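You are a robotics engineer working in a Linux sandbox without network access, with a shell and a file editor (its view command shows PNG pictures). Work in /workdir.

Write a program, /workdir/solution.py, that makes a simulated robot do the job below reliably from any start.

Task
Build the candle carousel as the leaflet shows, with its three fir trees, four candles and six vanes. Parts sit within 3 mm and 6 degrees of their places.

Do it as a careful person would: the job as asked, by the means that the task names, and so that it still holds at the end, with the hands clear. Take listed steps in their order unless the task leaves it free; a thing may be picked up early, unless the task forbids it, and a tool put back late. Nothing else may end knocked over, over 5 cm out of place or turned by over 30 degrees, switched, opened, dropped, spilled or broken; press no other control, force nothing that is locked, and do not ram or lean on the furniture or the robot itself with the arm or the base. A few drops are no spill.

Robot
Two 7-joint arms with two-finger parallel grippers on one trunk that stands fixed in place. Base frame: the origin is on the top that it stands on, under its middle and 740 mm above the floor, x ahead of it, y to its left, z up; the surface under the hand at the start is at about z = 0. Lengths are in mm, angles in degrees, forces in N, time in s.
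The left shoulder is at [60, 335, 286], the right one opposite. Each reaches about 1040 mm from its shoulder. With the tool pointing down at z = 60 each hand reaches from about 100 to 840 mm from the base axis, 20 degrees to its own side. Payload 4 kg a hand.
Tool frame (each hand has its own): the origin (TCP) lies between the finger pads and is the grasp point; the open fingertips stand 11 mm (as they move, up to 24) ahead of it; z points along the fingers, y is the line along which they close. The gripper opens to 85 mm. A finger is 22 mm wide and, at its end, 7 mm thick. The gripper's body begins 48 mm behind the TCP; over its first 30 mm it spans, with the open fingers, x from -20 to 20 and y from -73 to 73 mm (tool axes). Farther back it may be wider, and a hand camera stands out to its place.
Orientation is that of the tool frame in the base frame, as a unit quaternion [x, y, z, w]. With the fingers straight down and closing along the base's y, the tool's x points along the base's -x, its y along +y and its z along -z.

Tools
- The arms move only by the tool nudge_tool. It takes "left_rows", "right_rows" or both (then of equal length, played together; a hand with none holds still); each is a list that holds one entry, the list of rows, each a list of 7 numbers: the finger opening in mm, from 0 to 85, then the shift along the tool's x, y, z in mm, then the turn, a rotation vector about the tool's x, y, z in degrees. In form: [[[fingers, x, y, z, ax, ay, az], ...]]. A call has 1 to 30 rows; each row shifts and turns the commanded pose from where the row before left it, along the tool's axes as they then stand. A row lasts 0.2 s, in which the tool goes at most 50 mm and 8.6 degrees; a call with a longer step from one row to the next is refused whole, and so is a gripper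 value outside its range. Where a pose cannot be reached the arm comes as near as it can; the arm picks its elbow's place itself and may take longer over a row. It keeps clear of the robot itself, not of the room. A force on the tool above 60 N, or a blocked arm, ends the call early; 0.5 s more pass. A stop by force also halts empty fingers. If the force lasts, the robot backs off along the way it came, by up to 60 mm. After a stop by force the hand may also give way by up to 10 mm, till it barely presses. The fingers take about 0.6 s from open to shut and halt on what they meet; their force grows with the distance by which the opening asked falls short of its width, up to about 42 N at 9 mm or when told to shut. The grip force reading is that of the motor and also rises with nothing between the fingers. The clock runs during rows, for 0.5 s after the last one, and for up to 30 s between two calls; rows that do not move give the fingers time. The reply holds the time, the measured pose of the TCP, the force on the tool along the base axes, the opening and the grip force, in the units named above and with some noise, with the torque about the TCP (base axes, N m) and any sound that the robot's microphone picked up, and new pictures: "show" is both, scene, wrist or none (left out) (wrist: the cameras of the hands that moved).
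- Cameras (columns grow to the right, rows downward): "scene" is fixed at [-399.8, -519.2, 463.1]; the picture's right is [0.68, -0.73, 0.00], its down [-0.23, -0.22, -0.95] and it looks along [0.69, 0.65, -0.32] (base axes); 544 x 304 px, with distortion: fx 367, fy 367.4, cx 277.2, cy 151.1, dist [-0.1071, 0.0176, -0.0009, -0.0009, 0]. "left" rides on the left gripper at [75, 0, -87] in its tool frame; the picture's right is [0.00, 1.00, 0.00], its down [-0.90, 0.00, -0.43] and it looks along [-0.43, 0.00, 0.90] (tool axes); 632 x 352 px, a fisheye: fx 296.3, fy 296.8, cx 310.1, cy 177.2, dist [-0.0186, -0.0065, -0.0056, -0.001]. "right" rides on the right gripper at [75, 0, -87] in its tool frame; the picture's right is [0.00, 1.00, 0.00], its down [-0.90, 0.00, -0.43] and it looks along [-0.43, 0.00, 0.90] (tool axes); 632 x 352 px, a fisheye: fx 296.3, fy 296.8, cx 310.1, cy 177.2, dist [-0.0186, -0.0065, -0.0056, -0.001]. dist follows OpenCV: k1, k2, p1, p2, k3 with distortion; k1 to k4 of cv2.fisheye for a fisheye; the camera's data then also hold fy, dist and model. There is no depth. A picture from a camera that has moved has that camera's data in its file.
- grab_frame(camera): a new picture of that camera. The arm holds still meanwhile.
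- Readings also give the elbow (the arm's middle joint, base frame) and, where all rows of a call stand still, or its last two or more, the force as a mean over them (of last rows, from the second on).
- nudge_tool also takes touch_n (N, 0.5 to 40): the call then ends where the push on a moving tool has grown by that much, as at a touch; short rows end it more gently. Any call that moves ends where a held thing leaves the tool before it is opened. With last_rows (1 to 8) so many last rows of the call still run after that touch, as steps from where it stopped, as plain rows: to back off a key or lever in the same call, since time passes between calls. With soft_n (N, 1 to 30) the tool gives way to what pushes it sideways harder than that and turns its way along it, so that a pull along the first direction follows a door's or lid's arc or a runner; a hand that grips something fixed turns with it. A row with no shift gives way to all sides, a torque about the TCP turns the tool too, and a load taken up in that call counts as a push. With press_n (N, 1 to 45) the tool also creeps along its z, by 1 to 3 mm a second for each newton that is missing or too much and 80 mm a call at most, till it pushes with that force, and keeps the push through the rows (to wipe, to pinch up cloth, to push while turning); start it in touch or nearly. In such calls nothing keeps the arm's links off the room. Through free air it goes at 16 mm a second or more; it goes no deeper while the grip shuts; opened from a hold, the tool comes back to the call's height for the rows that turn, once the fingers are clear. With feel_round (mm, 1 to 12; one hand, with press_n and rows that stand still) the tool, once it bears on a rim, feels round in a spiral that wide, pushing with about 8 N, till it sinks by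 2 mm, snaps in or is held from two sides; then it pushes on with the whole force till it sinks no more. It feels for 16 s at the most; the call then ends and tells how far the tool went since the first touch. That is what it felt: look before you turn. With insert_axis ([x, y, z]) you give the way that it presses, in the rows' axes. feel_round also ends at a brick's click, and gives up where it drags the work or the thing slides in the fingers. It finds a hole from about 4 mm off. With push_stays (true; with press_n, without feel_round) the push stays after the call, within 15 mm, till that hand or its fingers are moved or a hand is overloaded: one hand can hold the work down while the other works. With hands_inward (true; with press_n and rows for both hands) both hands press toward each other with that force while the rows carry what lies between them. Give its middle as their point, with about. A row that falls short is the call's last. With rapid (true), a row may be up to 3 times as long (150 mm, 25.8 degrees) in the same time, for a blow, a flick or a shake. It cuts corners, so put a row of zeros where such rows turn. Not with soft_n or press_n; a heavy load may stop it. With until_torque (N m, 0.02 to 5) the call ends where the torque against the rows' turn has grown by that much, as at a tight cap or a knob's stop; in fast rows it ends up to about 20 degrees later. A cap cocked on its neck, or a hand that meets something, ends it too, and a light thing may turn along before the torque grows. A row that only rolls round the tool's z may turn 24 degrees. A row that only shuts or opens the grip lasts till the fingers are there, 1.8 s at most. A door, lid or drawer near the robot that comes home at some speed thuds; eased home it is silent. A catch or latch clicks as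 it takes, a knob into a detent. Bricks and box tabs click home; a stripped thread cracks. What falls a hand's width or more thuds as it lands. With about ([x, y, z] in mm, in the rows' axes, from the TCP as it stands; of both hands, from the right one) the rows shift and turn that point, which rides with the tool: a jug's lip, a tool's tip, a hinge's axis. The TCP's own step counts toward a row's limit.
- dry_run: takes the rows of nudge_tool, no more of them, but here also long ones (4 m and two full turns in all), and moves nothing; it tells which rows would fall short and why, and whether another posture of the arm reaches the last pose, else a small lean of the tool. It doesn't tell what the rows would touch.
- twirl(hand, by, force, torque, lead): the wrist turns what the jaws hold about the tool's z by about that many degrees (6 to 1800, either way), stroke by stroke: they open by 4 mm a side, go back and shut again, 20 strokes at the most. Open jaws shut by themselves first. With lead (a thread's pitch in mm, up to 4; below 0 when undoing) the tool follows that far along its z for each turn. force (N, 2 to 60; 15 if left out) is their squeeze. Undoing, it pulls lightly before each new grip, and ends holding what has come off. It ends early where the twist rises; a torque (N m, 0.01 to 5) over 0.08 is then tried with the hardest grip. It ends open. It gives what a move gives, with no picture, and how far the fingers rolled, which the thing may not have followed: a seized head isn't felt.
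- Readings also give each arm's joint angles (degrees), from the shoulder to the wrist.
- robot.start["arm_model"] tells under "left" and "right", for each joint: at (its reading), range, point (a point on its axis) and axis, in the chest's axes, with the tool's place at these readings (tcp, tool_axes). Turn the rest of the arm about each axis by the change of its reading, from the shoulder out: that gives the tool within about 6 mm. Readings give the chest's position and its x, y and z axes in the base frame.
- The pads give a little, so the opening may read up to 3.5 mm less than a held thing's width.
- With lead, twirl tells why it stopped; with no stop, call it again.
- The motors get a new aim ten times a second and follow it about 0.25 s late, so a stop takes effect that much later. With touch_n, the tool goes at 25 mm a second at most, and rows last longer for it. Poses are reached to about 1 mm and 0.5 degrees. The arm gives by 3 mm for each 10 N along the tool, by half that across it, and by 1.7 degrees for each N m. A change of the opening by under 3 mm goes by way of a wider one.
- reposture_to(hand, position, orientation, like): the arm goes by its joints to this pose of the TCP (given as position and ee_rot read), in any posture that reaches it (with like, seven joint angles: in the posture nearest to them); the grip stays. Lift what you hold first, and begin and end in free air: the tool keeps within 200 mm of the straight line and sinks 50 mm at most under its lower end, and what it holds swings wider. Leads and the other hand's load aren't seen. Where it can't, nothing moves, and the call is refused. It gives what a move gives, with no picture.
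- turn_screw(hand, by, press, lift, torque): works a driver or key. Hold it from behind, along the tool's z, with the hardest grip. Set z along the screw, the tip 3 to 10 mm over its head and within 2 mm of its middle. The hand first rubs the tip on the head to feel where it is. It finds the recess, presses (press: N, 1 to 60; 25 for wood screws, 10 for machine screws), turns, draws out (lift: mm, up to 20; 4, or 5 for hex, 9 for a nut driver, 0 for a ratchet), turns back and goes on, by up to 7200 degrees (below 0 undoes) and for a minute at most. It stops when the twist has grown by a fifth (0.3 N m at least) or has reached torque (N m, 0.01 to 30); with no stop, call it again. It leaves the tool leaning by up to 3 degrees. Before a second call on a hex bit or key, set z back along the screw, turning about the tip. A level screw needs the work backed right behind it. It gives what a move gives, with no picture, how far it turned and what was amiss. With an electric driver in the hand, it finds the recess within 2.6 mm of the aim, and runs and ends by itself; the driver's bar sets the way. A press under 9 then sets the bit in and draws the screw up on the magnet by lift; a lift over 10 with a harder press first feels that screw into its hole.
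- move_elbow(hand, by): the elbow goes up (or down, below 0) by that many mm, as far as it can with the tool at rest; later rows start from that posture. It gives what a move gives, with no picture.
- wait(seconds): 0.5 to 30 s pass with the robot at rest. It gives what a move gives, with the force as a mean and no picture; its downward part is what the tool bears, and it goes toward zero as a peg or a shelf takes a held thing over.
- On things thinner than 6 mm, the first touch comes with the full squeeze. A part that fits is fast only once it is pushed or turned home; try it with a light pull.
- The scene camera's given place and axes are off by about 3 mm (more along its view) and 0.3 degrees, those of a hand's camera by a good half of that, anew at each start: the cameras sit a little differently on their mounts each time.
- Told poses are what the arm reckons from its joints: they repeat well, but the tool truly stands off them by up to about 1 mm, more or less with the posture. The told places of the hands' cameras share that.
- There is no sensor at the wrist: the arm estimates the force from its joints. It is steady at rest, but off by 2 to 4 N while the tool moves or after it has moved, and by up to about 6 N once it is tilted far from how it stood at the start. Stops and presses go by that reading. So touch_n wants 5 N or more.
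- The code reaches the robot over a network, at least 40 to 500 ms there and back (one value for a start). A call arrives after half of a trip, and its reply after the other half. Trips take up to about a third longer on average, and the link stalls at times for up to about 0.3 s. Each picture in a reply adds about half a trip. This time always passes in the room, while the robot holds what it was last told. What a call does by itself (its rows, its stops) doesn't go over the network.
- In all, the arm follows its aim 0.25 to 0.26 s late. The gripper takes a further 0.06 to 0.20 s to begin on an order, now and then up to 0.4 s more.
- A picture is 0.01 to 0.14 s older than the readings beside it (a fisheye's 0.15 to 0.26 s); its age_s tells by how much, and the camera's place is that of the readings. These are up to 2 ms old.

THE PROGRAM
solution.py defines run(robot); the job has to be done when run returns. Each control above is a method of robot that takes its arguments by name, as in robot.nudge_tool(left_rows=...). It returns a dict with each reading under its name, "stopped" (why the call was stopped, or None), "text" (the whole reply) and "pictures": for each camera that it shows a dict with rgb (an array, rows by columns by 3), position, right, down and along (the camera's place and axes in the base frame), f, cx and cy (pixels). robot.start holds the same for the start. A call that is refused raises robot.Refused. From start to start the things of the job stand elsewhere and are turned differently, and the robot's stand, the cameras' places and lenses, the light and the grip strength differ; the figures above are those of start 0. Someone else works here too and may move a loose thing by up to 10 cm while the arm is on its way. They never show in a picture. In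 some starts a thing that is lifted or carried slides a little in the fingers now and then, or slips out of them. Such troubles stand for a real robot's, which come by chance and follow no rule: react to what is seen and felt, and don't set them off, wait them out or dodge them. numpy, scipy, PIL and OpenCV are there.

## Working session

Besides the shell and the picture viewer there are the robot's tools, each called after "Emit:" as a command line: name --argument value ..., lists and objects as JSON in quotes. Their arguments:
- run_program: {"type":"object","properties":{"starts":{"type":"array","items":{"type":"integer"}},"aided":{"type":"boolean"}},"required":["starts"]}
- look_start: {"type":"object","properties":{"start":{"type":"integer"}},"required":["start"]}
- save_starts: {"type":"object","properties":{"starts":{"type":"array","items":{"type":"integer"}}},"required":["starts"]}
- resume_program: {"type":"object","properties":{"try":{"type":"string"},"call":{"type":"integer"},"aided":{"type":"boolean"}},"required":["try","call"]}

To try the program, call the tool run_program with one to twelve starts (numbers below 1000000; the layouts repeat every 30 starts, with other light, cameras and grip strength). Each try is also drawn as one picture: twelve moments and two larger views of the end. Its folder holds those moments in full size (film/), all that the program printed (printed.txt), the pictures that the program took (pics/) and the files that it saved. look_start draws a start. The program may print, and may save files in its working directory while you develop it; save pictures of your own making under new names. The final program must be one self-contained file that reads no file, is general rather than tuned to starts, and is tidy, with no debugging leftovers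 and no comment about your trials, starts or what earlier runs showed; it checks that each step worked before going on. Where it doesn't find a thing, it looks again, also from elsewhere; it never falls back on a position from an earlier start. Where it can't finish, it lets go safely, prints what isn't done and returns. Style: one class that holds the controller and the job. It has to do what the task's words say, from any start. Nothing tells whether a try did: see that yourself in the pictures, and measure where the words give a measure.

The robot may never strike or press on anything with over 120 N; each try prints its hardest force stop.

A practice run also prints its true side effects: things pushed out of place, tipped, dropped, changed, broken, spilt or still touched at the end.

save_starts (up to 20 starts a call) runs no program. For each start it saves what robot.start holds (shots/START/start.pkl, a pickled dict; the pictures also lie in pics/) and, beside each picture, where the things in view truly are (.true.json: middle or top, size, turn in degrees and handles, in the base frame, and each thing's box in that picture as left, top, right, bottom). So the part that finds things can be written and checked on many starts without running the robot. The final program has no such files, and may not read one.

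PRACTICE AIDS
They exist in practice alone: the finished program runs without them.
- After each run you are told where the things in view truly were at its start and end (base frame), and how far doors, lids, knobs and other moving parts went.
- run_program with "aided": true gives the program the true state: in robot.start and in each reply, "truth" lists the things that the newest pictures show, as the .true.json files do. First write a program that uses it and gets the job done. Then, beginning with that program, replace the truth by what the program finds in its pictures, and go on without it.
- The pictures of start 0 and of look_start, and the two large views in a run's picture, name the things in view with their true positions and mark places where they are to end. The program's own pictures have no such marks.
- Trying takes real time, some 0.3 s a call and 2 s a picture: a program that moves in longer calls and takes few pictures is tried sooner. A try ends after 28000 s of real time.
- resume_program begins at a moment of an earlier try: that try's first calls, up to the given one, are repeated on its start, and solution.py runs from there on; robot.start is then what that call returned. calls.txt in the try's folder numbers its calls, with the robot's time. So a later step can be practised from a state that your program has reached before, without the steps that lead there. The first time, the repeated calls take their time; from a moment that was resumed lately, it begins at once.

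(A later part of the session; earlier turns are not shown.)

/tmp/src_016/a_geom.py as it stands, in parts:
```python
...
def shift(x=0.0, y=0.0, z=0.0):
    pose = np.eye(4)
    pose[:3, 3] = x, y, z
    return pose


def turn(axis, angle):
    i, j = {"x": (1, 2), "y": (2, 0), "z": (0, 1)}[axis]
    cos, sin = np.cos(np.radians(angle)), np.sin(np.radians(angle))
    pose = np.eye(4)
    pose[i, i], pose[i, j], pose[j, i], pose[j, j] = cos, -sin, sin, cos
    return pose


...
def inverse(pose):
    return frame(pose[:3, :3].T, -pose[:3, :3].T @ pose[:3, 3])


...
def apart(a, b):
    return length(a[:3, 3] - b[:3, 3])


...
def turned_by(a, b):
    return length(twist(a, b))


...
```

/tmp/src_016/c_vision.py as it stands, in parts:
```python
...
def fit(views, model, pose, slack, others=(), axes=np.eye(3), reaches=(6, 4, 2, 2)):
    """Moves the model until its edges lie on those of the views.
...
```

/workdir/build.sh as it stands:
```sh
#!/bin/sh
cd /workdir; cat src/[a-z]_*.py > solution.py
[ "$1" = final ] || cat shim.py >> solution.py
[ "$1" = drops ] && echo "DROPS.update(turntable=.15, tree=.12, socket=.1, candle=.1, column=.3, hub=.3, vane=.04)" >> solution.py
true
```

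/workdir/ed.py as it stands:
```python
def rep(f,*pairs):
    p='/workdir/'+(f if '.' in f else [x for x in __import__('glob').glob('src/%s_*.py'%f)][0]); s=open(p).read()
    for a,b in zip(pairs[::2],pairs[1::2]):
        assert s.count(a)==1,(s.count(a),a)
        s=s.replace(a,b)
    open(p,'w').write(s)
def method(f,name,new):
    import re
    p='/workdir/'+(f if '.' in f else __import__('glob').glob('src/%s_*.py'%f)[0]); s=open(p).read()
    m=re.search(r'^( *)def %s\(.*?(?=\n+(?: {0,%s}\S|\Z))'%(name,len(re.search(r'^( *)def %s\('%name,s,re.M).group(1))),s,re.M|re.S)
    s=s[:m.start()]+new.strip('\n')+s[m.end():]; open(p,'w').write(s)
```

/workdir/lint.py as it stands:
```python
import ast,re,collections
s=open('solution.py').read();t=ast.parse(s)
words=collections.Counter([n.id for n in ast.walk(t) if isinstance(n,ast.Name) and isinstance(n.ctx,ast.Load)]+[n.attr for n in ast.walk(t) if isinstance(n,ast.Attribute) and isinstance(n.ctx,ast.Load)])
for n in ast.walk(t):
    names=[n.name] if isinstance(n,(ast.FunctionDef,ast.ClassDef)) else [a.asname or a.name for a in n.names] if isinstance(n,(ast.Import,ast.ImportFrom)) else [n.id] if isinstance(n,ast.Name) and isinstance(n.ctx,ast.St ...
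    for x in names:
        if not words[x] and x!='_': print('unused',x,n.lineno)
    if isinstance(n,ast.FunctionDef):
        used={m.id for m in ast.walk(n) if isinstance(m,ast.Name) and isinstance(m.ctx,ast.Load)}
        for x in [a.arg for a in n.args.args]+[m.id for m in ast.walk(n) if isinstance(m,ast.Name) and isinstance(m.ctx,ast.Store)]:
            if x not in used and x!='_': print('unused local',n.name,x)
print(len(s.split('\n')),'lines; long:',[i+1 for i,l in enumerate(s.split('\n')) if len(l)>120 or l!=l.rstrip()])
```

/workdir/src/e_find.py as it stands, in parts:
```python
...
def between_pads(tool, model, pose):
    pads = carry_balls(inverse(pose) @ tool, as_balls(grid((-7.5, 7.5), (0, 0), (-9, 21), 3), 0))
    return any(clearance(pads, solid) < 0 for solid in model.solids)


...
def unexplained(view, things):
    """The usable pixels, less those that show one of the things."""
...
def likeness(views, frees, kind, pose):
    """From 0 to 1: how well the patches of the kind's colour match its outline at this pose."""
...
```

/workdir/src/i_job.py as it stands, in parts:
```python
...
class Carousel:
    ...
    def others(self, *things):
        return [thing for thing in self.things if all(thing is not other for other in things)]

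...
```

```bash
cd /workdir && cat src/b_parts.py src/f_room.py src/g_arm.py src/h_steps.py; sed -n 1,25p src/a_geom.py
```

```text
# ---------------------------------------------------------------- the kit
# A part's origin is the middle of the end that goes in first; its z points up when it is in place.

TABLE, GREEN, RED, BRASS, PALE, DARK, OTHER = range(7)
BLADE = shift(z=21.5) @ turn("x", 35.5)
BLADE_EDGE = [(38, 6.6), (93, 20), (98, 17), (104, 5)]
BASE_HOLES = [shift(*spoke * 92 + UP * 28) for spoke in spokes(4, 45)]
TURNTABLE_HOLES = [shift(*spoke * 43 + UP * 12) for spoke in spokes(3)]
HUB_HOLES = [turn("z", angle) @ shift(28, 0, 22) for angle in range(0, 360, 60)]
VANE_STANDS = [turn("z", angle) @ shift(24, y, 30) for angle in (-90, 90) for y in (-68, 0, 68)]

SHAPES = {
    "base": shape(turned((115, 3), (115, 28), sides=64) + turned((16, 28), (16, 32.5))
                  + turned((2.8, 32.5), (2.8, 221.5), (1.2, 224), sides=16),
                  [round_hole(hole, 10.5) for hole in BASE_HOLES]),
    "turntable": shape(turned((62, 0), (62, 12), sides=64) + turned((14, 12), (14, 34)),
                       [round_hole(hole, 10.5) for hole in TURNTABLE_HOLES] + [round_hole(shift(z=34), 3.2)]),
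    "tree": shape(turned((9.7, 0), (9.7, 16), (16, 16), (16, 24), (11.5, 32), (13, 32), (13, 40), (8.8, 51),
                         (8.8, 60), (1, 69))),
    "socket": shape(turned((9.7, 0), (9.7, 20), (15, 20), (15, 30)), [round_hole(shift(z=30), 8.7)]),
    "candle": shape(turned((6.9, 0), (6.9, 65), (6.3, 67.1), (4.4, 68.8), (0.8, 70), sides=24)),
    "column": shape(turned((15.8, 0), (15.8, 9), (9.4, 9), (9.4, 30), (10.8, 50), (10.8, 60), (9.4, 80), (9.4, 101),
                           (15.8, 101), (15.8, 110)), [round_hole(shift(z=110), 5.3)]),
    "hub": shape(turned((38.8, 0), (38.8, 22), sides=64) + turned((11, 22), (11, 40), (9, 42)),
                 [square_hole(hole, 8.3) for hole in HUB_HOLES] + [round_hole(shift(z=42), 3.3)]),
    "vane": shape([block((-4, 4), (-4, 4), (0, 15.5)), block((-6, 38), (-6, 6), (15.5, 27.5)),
                   prism([(x, -y) for x, y in BLADE_EDGE] + BLADE_EDGE[::-1], -1.5, 1.5, BLADE)]),
    "candle rack": shape([block((-98, 98), (-22, 22), (0, 26), spacing=5)]),
    "vane rack": shape([block((-88, 88), (-38, 38), (0, 30), spacing=5)],
                       [square_hole(hole, 9) for hole in VANE_STANDS]),
    "leaflet": shape([prism([(0, 0), (182, 0), (148, 265)], -210, 210, turn("x", 90), spacing=12)]),
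}


def kind(name, count, colour, symmetry, usual, fallen=()):
    """The ways to rest, as delivered and after a fall, are given as (roll, pitch, height of the lowest point)."""
    model = SHAPES[name]

    def resting(roll, pitch, height):
        pose = turn("y", pitch) @ turn("x", roll)
        return shift(z=height - carry(pose, model.cloud)[:, 2].min()) @ pose

    return Record(name=name, model=model, count=count, colour=colour, symmetry=symmetry,
                  usual=[resting(*way) for way in usual], fallen=[resting(*way) for way in fallen])


STANDING = (0, 0, 0)
LEAFLET = kind("leaflet", 1, OTHER, 360, [STANDING])
BASE = kind("base", 1, DARK, 90, [(0, 0, 3)])
VANE_RACK = kind("vane rack", 1, DARK, 180, [STANDING])
CANDLE_RACK = kind("candle rack", 1, PALE, 180, [STANDING])
TURNTABLE = kind("turntable", 1, PALE, 120, [STANDING], [(0, 18, 0), (0, 155, 0), (0, 180, 0)])
HUB = kind("hub", 1, DARK, 60, [STANDING], [(0, 25, 0), (0, 90, 0), (0, 146, 0)])
COLUMN = kind("column", 1, RED, 0, [STANDING], [(0, 90, 0)])
CANDLE = kind("candle", 4, RED, 0, [(0, 0, 8)], [STANDING, (0, 90, 0), (0, 65, 0)])
TREE = kind("tree", 3, GREEN, 0, [STANDING], [(0, 101, 0)])
SOCKET = kind("socket", 4, BRASS, 0, [STANDING], [(0, 75, 0), (0, 180, 0)])
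VANE = kind("vane", 6, PALE, 360, [(-82, -5.1, 0), (0, 3, 15)],
            [(162.3, 0, 0), (124.2, 0, 0), (-48, 7.4, 0), (-40.4, 9.7, 0), (0, -90, 0)])
KINDS = [BASE, VANE_RACK, CANDLE_RACK, TURNTABLE, HUB, COLUMN, CANDLE, TREE, SOCKET, VANE]


# ---------------------------------------------------------------- the room

WORKPLACE = 1085
ROBOT_FEET = [block((-130, 75), (-52, 52), (0, 115)), block((-300, 20), (-25, 25), (0, 800)),
              *(prism(spokes(16)[:, :2] * radius, low, high, shift(60, y))
                for y in (-330, 330) for radius, low, high in ((59, 0, 240), (78, 225, 345)))]


def surroundings(back, side):
    """The table, the walls at its corner, the window's sill and frame, and the next workplace's kit and leaflet."""
    far = 2000
    return [block(*extent, spacing=far) for extent in (
        ((-far, far), (-far, far), (-far, 0)),
        ((back, far), (-far, far), (0, far)), ((-far, far), (side, far), (0, far)),
        ((-far, back - 300), (side - 95, far), (200, 260)), ((-far, back - 340), (side - 42, far), (250, far)),
        ((back - 620, back - 185), (-far, side - WORKPLACE), (0, 140)),
        ((back - 150, far), (-far, side - WORKPLACE - 160), (0, 270)))]


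def warmer_beyond(views, places, direction):
    """From 0 to 1 for each place: how clearly the grey table gives way to something warmer there. Unseen is nan."""
    probes = places[..., None, :] + np.array([-12, -8, -4, 4, 8, 12])[:, None] * direction
    total, weights = 0, 0
    for view in views:
        pixels = project(view, probes)
        warmth = sample(view.warmth, pixels)
        weight = sample(view.usable, pixels, False).min(-1) / length(places - view.eye) ** 4
        total = total + weight * np.tanh((warmth[..., 3:].mean(-1) - warmth[..., :3].mean(-1)) / 0.07)
        weights = weights + weight
    return total / np.where(weights > 0, weights, np.nan)


def find_wall(views, axis, across, along):
    """Where the foot of the wall runs that bounds this axis; None if the views show no such wall."""
    offsets = np.arange(*across, 3.0)
    places = offsets[:, None, None] * np.eye(3)[axis] + np.arange(*along, 10.0)[:, None] * np.eye(3)[1 - axis]
    steps = warmer_beyond(views, places, np.eye(3)[axis])
    merits = np.nansum(steps, 1) / (np.isfinite(steps).sum(1) + 10)
    return offsets[merits.argmax()] - 4 if merits.max() > 0.45 else None


def find_leaflet(views, back, side):
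    """A list with the leaflet that stands at the back wall; empty if the views show none."""
    xs, ys = np.arange(back - 320, back - 100, 3.0), np.arange(side - WORKPLACE, side, 6.0)
    places = xs[:, None, None] * np.eye(3)[0] + ys[:, None] * np.eye(3)[1]
    merits = ndimage.uniform_filter1d(np.nan_to_num(warmer_beyond(views, places, np.eye(3)[0])), 70, mode="constant")
    row, column = np.unravel_index(merits.argmax(), merits.shape)
    pose, merit = fit(views, LEAFLET.model, shift(xs[row], ys[column]), (3, 15, 0, 0, 0, 1), reaches=(10, 8, 6, 4))
    return [new_thing(LEAFLET, pose, merit)] if merits.max() > 0.5 else []


# ---------------------------------------------------------------- the arms

SIDES = {"left": 1, "right": -1}
OTHER_HAND = {"left": "right", "right": "left"}
UPPER_ARM, FOREARM, HAND_LENGTH = 420.8, 314.4, 309.5
JOINT_MIDDLES = np.array([0, 0, 0, 77, 0, 0, 0])
JOINT_SPANS = np.array([170, 122, 170, 67, 170, 114, 170])
JOINT_LEVERS = np.array([10, 10, 8, 9, 6, 6, 3.5])
PARKED = np.array([0, -15, 0, 70, 0, 62, 0])
FOLDED = np.array([0, -8, 0, 140, 0, 48, 0])


def shoulder(hand):
    return np.array([60, 330 * SIDES[hand], 286])


def posture(hand, tool, swing):
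    """The joint angles that reach the pose with the third joint at this angle, or None."""
    side = SIDES[hand]
    wrist = tool[:3, 3] - HAND_LENGTH * tool[:3, 2] - shoulder(hand)
    cosine = (wrist @ wrist - UPPER_ARM ** 2 - FOREARM ** 2) / (2 * UPPER_ARM * FOREARM)
    if abs(cosine) > 1:
        return None
    bend = np.degrees(np.arccos(cosine))
    ahead, aside, along = carry(shift(z=UPPER_ARM) @ turn("z", side * swing) @ turn("y", bend), UP * FOREARM)
    if length(wrist[:2]) < abs(aside) + 40:
        return None
    out = np.sqrt(wrist[0] ** 2 + wrist[1] ** 2 - aside ** 2)
    bearing, lean = heading(wrist) - heading((out, aside)), heading((wrist[2], out)) - heading((along, ahead))
    forearm = turn("z", bearing) @ turn("y", lean) @ turn("z", side * swing) @ turn("y", bend)
    rest = forearm[:3, :3].T @ tool[:3, :3]
    joints = np.array([-side * bearing, lean, swing, bend, side * heading(rest[:, 2]), between(rest[2], UP),
                       side * heading((rest[2, 0], -rest[2, 1]))])
    return joints if joint_room(joints) > 0 and joints[5] > 12 else None


def joint_room(joints):
    return (JOINT_SPANS - np.abs(joints - JOINT_MIDDLES)).min()


def links(hand, joints):
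    """The elbow's place and the tool's pose at these joint angles."""
    side = SIDES[hand]
    elbow = shift(*shoulder(hand)) @ turn("z", -side * joints[0]) @ turn("y", joints[1]) @ shift(z=UPPER_ARM)
    wrist = elbow @ turn("z", side * joints[2]) @ turn("y", joints[3]) @ shift(z=FOREARM)
    return elbow[:3, 3], (wrist @ turn("z", side * joints[4]) @ turn("y", joints[5])
                          @ turn("z", side * joints[6] + 180) @ shift(z=HAND_LENGTH))


def arm_balls(hand, joints):
    """Balls that cover the arm from above the shoulder to the wrist."""
    elbow, tool = links(hand, joints)
    upper, fore = np.linspace(shoulder(hand), elbow, 11)[5:], np.linspace(elbow, carry(tool, -HAND_LENGTH * UP), 8)
    return np.vstack([as_balls(upper, 60), as_balls(fore[1:], 58), as_balls([elbow], 76)])


@lru_cache(None)
def parked_balls(hand):
    """Balls that cover the parked arm and the room that the other arm keeps from its shoulder."""
    return np.vstack([arm_balls(hand, PARKED), as_balls([shoulder(hand)], 85)])


@lru_cache(None)
def hand_balls(gap):
    """Balls that cover the gripper, its camera and the last link, in the tool frame."""
    tip, (inner, outer, crank) = finger(gap)
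    half = gap / 2
    pad = [(x, half + 4, tip - 4, 4) for x in (-7, 0, 7)]
    pad += [(x, half + 6, tip - back, 6) for x in (-5, 5) for back in (11, 19, 27, 35)]
    levers = [(x, y, z, 8) for y, z in np.linspace(inner, (13, -77), 5)[:3] for x in (-12, 0, 12)]
    levers += [(x, y, z, 9) for y, z in [(inner + outer) / 2, *np.linspace(outer, crank, 3)] for x in (-5, 5)]
    side = np.array(pad + levers + [(0, 20, -68, 20), (56, 24, -154, 28)])
    middle = [(0, 0, -68, 20), (0, 0, -105, 38), (-42, 0, -92, 18), (-42, 0, -112, 18), (82, 0, -99, 22),
              (55, 0, -120, 12), *((0, 0, -back, 45) for back in range(150, 271, 30))]
    return np.vstack([side, side * (1, -1, 1, 1), middle])


def swept(balls, way, step=15):
    """The balls at places along a straight way, closer together at its beginning."""
    shares = np.linspace(0, 1, int(length(way) / step) + 2) ** 1.5
    return np.vstack([balls + (*way * share, 0) for share in shares])


def lowest(balls):
    return (balls[:, 2] - balls[:, 3]).min()


def gap_between(first, second):
    return (cdist(first[:, :3], second[:, :3]) - first[:, 3:] - second[:, 3]).min()


def stages(start, stop, stride):
    """The joint angles from one stop to the next, so close that no joint moves the hand by more than the stride."""
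    count = int(np.abs((stop.joints - start.joints) * JOINT_LEVERS).max() / stride) + 2
    return np.linspace(start.joints, stop.joints, count)


def shortest_way(stops, is_free):
    """The free legs that lead from the first stop to the last, by way of others where need be; or None."""
    places = [stop.tool[:3, 3] for stop in stops]
    costs, free = cdist(places, places) + 60, set()
    while True:
        _, onward = dijkstra(costs, directed=False, indices=len(stops) - 1, return_predecessors=True)
        way = [0]
        while onward[way[-1]] >= 0:
            way.append(onward[way[-1]])
        legs = list(zip(way, way[1:]))
        if free.issuperset(legs):
            return [(stops[a], stops[b]) for a, b in legs] or None
        a, b = min(set(legs) - free, key=costs.__getitem__)
        if is_free(stops[a], stops[b]):
            free.add((a, b))
        else:
            costs[a, b] = costs[b, a] = np.inf


# ---------------------------------------------------------------- grips and steps
# A grip's pose is that of the tool in the part's frame. With some grips the part can be put in its place;
# the others only serve to pick it up and to pass it on.

TILTS = (0, 20, -20, 36, -36, 50, -50)


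def grip(pose, width, cost, places, play=18, skew=np.eye(4)):
    """The skew is by how much the hand comes in askew; the part turns to suit the pads as they shut."""
    return Record(pose=pose, width=width, opening=min(width + play, 85), cost=cost, places=places, skew=skew)


def across(height, width, depth, tilts=TILTS, best=0, corner=0):
    """Grips that meet a round part's axis at this height, so far ahead of the TCP and toward the pads' lower corner.

    With a tilt below 0 the camera is on the low side.
    """
    return [grip(shift(z=height) @ DOWNWARD @ turn("y", tilt) @ shift(corner * np.sign(tilt), 0, -depth), width,
                 abs(tilt - best) / 12, abs(tilt) < 60) for tilt in tilts]


def sideways(*girths):
    """Grips from the side of a round part, for each (height, width); in the order of choice, wide and narrow."""
    return [grip(shift(z=height) @ DOWNWARD @ turn("y", side * (90 + lean)) @ shift(z=-19), width,
                 7 + number + abs(lean) / 15 + (play < 18), False, play)
            for number, (height, width) in enumerate(girths)
            for side, lean, play in product((1, -1), (0, 20, -20, 40, -40), (18, 8))]


def endways(height, width, aside=0):
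    """Grips that close along a round part's axis."""
    return by_flats(shift(0, -aside, height) @ turn("x", 90), width, (10, 10), play=10, tilts=(0,))


def by_edge(pose, width):
    """Grips on a flat piece whose edge points along the pose's x."""
    return [grip(pose @ turn("y", -90) @ turn("z", side), width, 1, False, 22) for side in (90, -90)]


def by_flats(pose, width, costs, places=False, play=14, skew=0, tilts=TILTS):
    """Grips down the pose's z on its two y faces, with the pads' lower corner. Each side for the camera has a cost."""
    return [grip(pose @ turn("z", side) @ DOWNWARD @ turn("y", tilt) @ shift(7 * np.sign(tilt), 0, -20.5), width,
                 cost + abs(tilt) / 12, places, play, pose @ turn("x", skew) @ inverse(pose))
            for side, cost in zip((180, 0), costs) for tilt in tilts]


def vane_grips():
    grips = by_flats(shift(12, 0, 21.5), 12, (0, 2), places=True)
    for roll in (0, 90, 180, 270):
        bar = shift(21, 0, 21.5) @ turn("x", roll)
        grips += by_flats(bar, 12, (0.5, 0.8)) if roll else []
        for skew in (14, -14, 25, -25):
            grips += by_flats(bar, 12, [abs(skew) / 5] * 2, roll == 0, 11, skew)
    for roll in (90, 270):
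        tenon = turn("x", roll) @ turn("z", 90)
        grips += by_flats(tenon, 8, (3, 3), tilts=TILTS[:3]) + by_flats(shift(z=6) @ tenon, 8, (3, 3), tilts=TILTS[3:])
    for angle in (0, 45, -45, 90, -90):
        grips += by_edge(BLADE @ shift(84) @ turn("z", angle) @ shift(16), 3)
    return grips


def step(kind, parent, seats, depth, hover, lift, grips):
    """The seats are in the parent's frame, and so deep below their mouths. The part is aimed from hover above that."""
    grips = [grip for grip in grips if all(clearance(carry_balls(grip.pose, hand_balls(grip.opening)), solid) > 0.5
                                           for solid in kind.model.solids)]
    return Record(kind=kind, parent=parent, seats=seats, depth=depth, hover=hover, lift=lift, grips=grips,
                  spins=[0] if kind.symmetry == 360 else range(0, 360, 30))


def aiming_way(step, grip):
    """The way from the seat, in the part's axes, to where the camera sees the mouth past the held part."""
    camera = Record(eye=carry(grip.pose, MOUNT[:3, 3]))
    mouth = spokes(8) * min(step.hover / 4, 11) + UP * step.depth
    for aside in range(0, 50, 8):
        way = UP * (step.depth + step.hover) - aside * unit(camera.eye * (1, 1, 0))
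        if not hidden(camera, mouth - way, step.kind.model, np.eye(4), 1).any():
            break
    return way


STEPS = [
    step(TURNTABLE, BASE, [shift(z=32.5)], 191.5, 90, 110,
         across(28, 28, 14, (-36, -44, 40, 0), -36) + by_edge(shift(60, 0, 6), 12)),
    step(TREE, TURNTABLE, [hole @ shift(z=-8) for hole in TURNTABLE_HOLES], 8, 50, 90,
         across(38, 26, 16) + sideways((3, 19), (20, 32), (53, 18))),
    step(SOCKET, BASE, [hole @ shift(z=-12) for hole in BASE_HOLES], 12, 50, 70,
         across(25, 30, 16, corner=3) + across(6, 19, 19, (180, 150, -150))
         + sideways((6, 19), (25, 30)) + endways(15, 30)),
    step(CANDLE, SOCKET, [shift(z=8.5)], 21.5, 50, 80,
         across(56, 14, 14) + sideways((16, 14), (0, 14), (38, 14), (62, 14)) + endways(35, 70)),
    step(COLUMN, BASE, [shift(z=66.5)], 157.5, 60, 80,
         across(104, 32, 11) + across(55, 22, 14, (50, -50)) + sideways((55, 22), (4, 32), (106, 32))
         + endways(4.5, 9, 14) + endways(105.5, 9, 14)),
    step(HUB, BASE, [shift(z=176.5)], 47.5, 90, 90,
         across(35, 22, 14) + by_edge(shift(40, 0, 11), 22)),
    step(VANE, HUB, [hole @ shift(0.6, 0, -15.5) for hole in HUB_HOLES], 15.5, 25, 70, vane_grips()),
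]


"""Builds the candle carousel with two arms, guided by the two hand cameras.

Every part has a small solid model. Its colour gives a first place, its edges the exact one.
Grips and ways are chosen against a model of the table, and each part is set down by touch.
Lengths are in mm and angles in degrees; a pose is a 4 x 4 matrix in the base frame.
"""
from contextlib import suppress
from functools import lru_cache, partial
from itertools import cycle, product
from types import SimpleNamespace as Record

import cv2
import numpy as np
from scipy import ndimage
from scipy.sparse.csgraph import dijkstra
from scipy.spatial.distance import cdist
from scipy.spatial.transform import Rotation

# ---------------------------------------------------------------- geometry


def shift(x=0.0, y=0.0, z=0.0):
    pose = np.eye(4)
    pose[:3, 3] = x, y, z
    return pose
```

```bash
cd /workdir && rm -rf /tmp/src_021 && cp -r src /tmp/src_021 && python3 - <<'EOF'
from ed import *
method('i','measure_grip','''
    def measure_grip(self, hand, view):
        """Finds out how the held part sits in the fingers, and tells by how much it has turned in them.

        The farther it seems to have slid, the better the evidence has to be.
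        """
        held = self.held[hand]
        kind, pads, spot = held.thing.kind, view.tool @ shift(z=15), held.pose @ shift(z=15)
        free = unexplained(view, self.others(held.thing))

        def refit(slide, slack=(3, 0.7, 3, 1, 5, 1), reaches=(14, 10, 6, 4, 2, 2)):
            return fit([view], kind.model, pads @ slide @ inverse(spot), slack, axes=pads[:3, :3], reaches=reaches)

        def evidence(result):
            doubt = 0.08 + turned_by(result[0] @ spot, pads) / 125 + apart(result[0] @ spot, pads) / 100
            return result[1] + likeness([view], [free], kind, result[0]) / 2 - doubt * (result is not unmoved)

        unmoved, slides = refit(np.eye(4), (0.7, 0.5, 0.7, 0.5, 1, 1), (3, 2, 2)), [np.eye(4)]
        if unmoved[1] < 0.7:
            slides = [shift(z=out) @ turn("y", angle) for out, angle in product((0, 7), range(-36, 37, 12))]
            slides += [shift(6), shift(-6), shift(z=-6)]
        fits = [slid for slid in map(refit, slides) if between_pads(view.tool, kind.model, slid[0])]
        pose, support = max([unmoved, *fits], key=evidence)
        angle = turned_by(pose @ spot, pads)
        held.thing.pose, held.thing.merit, held.pose = pose, support, inverse(pose) @ view.tool
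        held.slid += angle * (angle > 10)
        return angle
''')
EOF
./build.sh final && python3 lint.py; cat mockall.sh; cat shim.py
```

```text
unused run 1750
unused __init__ 971
1752 lines; long: []
export OMP_NUM_THREADS=1 OPENBLAS_NUM_THREADS=1; cd /workdir; L=${*:-$(seq 0 29)}
echo $L | xargs -n1 -P2 python3 mock.py
for n in $L; do echo "== $n: put $(grep -c ^PUT /tmp/mock$n/log.txt) setdown $(grep -c ^SETD /tmp/mock$n/log.txt) meet $(grep -c ^MEET /tmp/mock$n/log.txt) $(tail -1 /tmp/mock$n/log.txt)"; grep '^!!' /tmp/mock$n/log.txt | grep -v 'is built' | uniq -c | head -8; done


# ======== development shim
import warnings; warnings.filterwarnings("ignore", "Gimbal")
import pickle, time, builtins, traceback
np.set_printoptions(suppress=True, linewidth=200, precision=1)
DROPS = {}
_log = open('log.txt', 'w')
def log(*a): builtins.print(*a, file=_log, flush=True)
def print(*a): log('!!', *a)
def P(T): return '%s %s' % (T[:3, 3], Rotation.from_matrix(T[:3, :3]).as_euler('ZYX', degrees=True))
_sl = settle_loose
def settle_loose(v, k, p, t):
    r = _sl(v, k, p, t)
    if k is VANE_RACK: log(' rack %.2f' % r[1], (r[0] - p)[:3, 3])
    return r
class Logged(Carousel):
    calls = 0; depth = 0
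    def __init__(s, robot):
        s.shots = open('views.pkl', 'wb'); s.t0 = time.time(); s.rng = np.random.default_rng(int(robot.start['pictures']['left']['rgb'].sum())); super().__init__(robot); log('offsets', s.offsets)
    def command(s, hand, goal, control, **a):
        s.calls += 1
        try: return super().command(hand, goal, control, **a)
        except s.robot.Refused as x: log('!! refused', x, s.joints(hand), np.array(a.get('like', 0)), s.joints(OTHER_HAND[hand])); raise
        finally:
            r = s.reading
            if 'show' not in a: log('  c%d %.0fs' % (s.calls, r['clock']), hand[0], 'rep' if 'like' in a else 'gl', {k: v for k, v in a.items() if k.endswith('_n')} or '', goal[:3, 3], 'err', (s.tool(hand) - goal)[:3, 3], 'F', np.array(r[hand + '_force']), 'gap', s.gap(hand), (r['stopped'] or '')[:14] + (r['stopped'] or '')[30:62], ('!!arm %.0f' % m) if (m := s.clearances(arm_balls(hand, s.joints(hand))).min()) < 15 else '')
    def look(s, hand):
        v = super().look(hand); v.call = s.calls
        d = {k: x for k, x in vars(v).items() if k not in ('image', 'colours', 'warmth', 'usable')}
        d.update(hand=hand, png=cv2.imencode('.png', np.dstack([v.image.astype(np.uint8), v.usable]))[1], things=[(t.kind.name, t.pose, t.seat is not None) for t in s.things], truth=s.reading.get('truth'), walls=(s.back, s.side), gap=s.gap(hand), held={h: x and (x.thing.kind.name, x.pose) for h, x in s.held.items()})
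        pickle.dump(d, s.shots); s.shots.flush(); log('  c%d look' % s.calls, hand[0]); return v
    def locate(s, t, views, *a, **k):
        p = t.pose
        try: return super().locate(t, views, *a, **k)
        finally: log(' locate', t.kind.name, 'merit %.2f' % t.merit, P(t.pose), 'd', (t.pose - p)[:3, 3], twist(p, t.pose))
    def measure_grip(s, h, *a, **k):
        H = s.held[h]; p = inverse(H.pose)
        try: return super().measure_grip(h, *a, **k)
        finally: q = inverse(H.pose); log(' grip', H.thing.kind.name, 'merit %.2f' % H.thing.merit, 'at', q[:3, 3], 'd', (q - p)[:3, 3], p[:3, :3] @ twist(p, q))
    def survey(s):
        super().survey(); log('walls', s.back, s.side)
        for t in s.things: log(' found', t.kind.name, '%.2f' % t.merit, P(t.pose))
    def choose_pick(s, step, t):
        t0 = time.process_time(); r = super().choose_pick(step, t)
        if not r: return log('!! nopick', t.kind.name, P(t.pose))
        g, st = r; log('PICK', t.kind.name, t.pose[:3, 3], st.hand, 'grip', [x is g for x in step.grips].index(True), P(st.tool), 'cost %.1f' % st.cost, 'cpu %.1f' % (time.process_time() - t0)); return r
    def put_in(s, step, st): log('PUT', step.kind.name, st.hand, P(st.tool), 'cost %.1f' % st.cost); return super().put_in(step, st)
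    def route(s, h, g, **k):
        r = super().route(h, g, **k)
        if r is None:
            B = np.vstack([s.body(h, q) for q in np.linspace(s.joints(h), g.joints, 30)]); c = s.clearances(B); o = s.body(OTHER_HAND[h], s.joints(OTHER_HAND[h]))
            log(' noroute', h, s.joints(h), g.joints, [(i, round(c[i])) for i in np.flatnonzero(c < 20).tolist()], 'arm %.0f goal %.0f' % (gap_between(B, o), gap_between(s.body(h, g.joints), o)))
        return r
    def follow(s, h, poses, **o):
        if DROPS and s.held[h] and len(poses) > 3 and not o and s.rng.random() < DROPS.get(s.held[h].thing.kind.name, 0):
            n = s.held[h].thing.kind.name; DROPS[n] *= .3; super().follow(h, poses[:s.rng.integers(1, len(poses))]); log('DROP', n, P(s.held[h].thing.pose)); s.fingers(h, s.held[h].width + 10); s.fingers(h, 0)
        return super().follow(h, poses, **o)
    def swing(s, h, a, b):
        if DROPS and s.held[h] and not s.held[OTHER_HAND[h]] and s.rng.random() < DROPS.get(s.held[h].thing.kind.name, 0) * .2:
            n = s.held[h].thing.kind.name; DROPS[n] *= .3; super().swing(h, a, Record(joints=a.joints + s.rng.uniform(.2, .9) * (b.joints - a.joints))); log('DROP carried', n, P(s.held[h].thing.pose)); s.fingers(h, s.held[h].width + 10); s.fingers(h, 0)
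        try: return super().swing(h, a, b)
        finally:
            e = length(links(h, s.joints(h))[0] - links(h, b.joints)[0])
            if e > 60 or np.abs(s.joints(h) - b.joints).max() > 45: log('  drift %.0f' % e, s.joints(h), b.joints)
    def shove(s, t): t0 = time.process_time(); r = super().shove(t); log('!! SHOVE', t.kind.name, P(t.pose), r, 'cpu %.0f' % (time.process_time() - t0)); return r
    def draw_out(s, *a): log('DRAW'); return super().draw_out(*a)
    def lay_down(s, *a): log('LAYDOWN'); return super().lay_down(*a)
    def seek(s):
        t = s.lost[0]; log('SEEK', t.kind.name, P(t.pose)); t0 = time.process_time(); super().seek(); t = s.things[-1]; log('SEEK got %.2f' % t.merit, P(t.pose), 'seated' * bool(t.seat), 'cpu %.0f' % (time.process_time() - t0))
    def inspect(s):
        log('INSPECT'); super().inspect(); T = [t for t in s.things if t.seat]; D = [t.pose[2, 3] - (t.seat.parent.pose @ t.seat.pose)[2, 3] for t in T]
        log('!! inspected: least %.2f %s, highest %.1f %s' % (*min((t.merit, t.kind.name) for t in T), max(D), T[np.argmax(D)].kind.name), 'vanes', np.array([t.pose[2, 3] for t in s.all_of(VANE)]))
    def set_down(s, *a, **k): log('SETDOWN'); return super().set_down(*a, **k)
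    def meeting(s, *a):
        t0 = time.process_time(); r = super().meeting(*a); log('MEET', a[0], r and [P(x.tool) for x in r], 'cpu %.1f' % (time.process_time() - t0)); return r
    def lower_into(s, h, *a):
        c = s.calls; n = s.held[h].thing.kind.name; super().lower_into(h, *a); r = s.tool(h)[2, 3] - a[0][2, 3]; log(' LOWERED', n, 'height', r and round(r, 1), 'calls', s.calls - c, 'off', (s.tool(h) - a[0])[:3, 3] @ np.array([np.cross(a[0][:3, 1], UP), a[0][:3, 1]]).T); return r
def run(robot):
    c = Logged(robot)
    try: c.build()
    except BaseException: log('!!', traceback.format_exc()); raise
    finally: log('END %.0f s sim, %.0f s real, %d calls' % (c.reading['clock'], time.time() - c.t0, c.calls))
```

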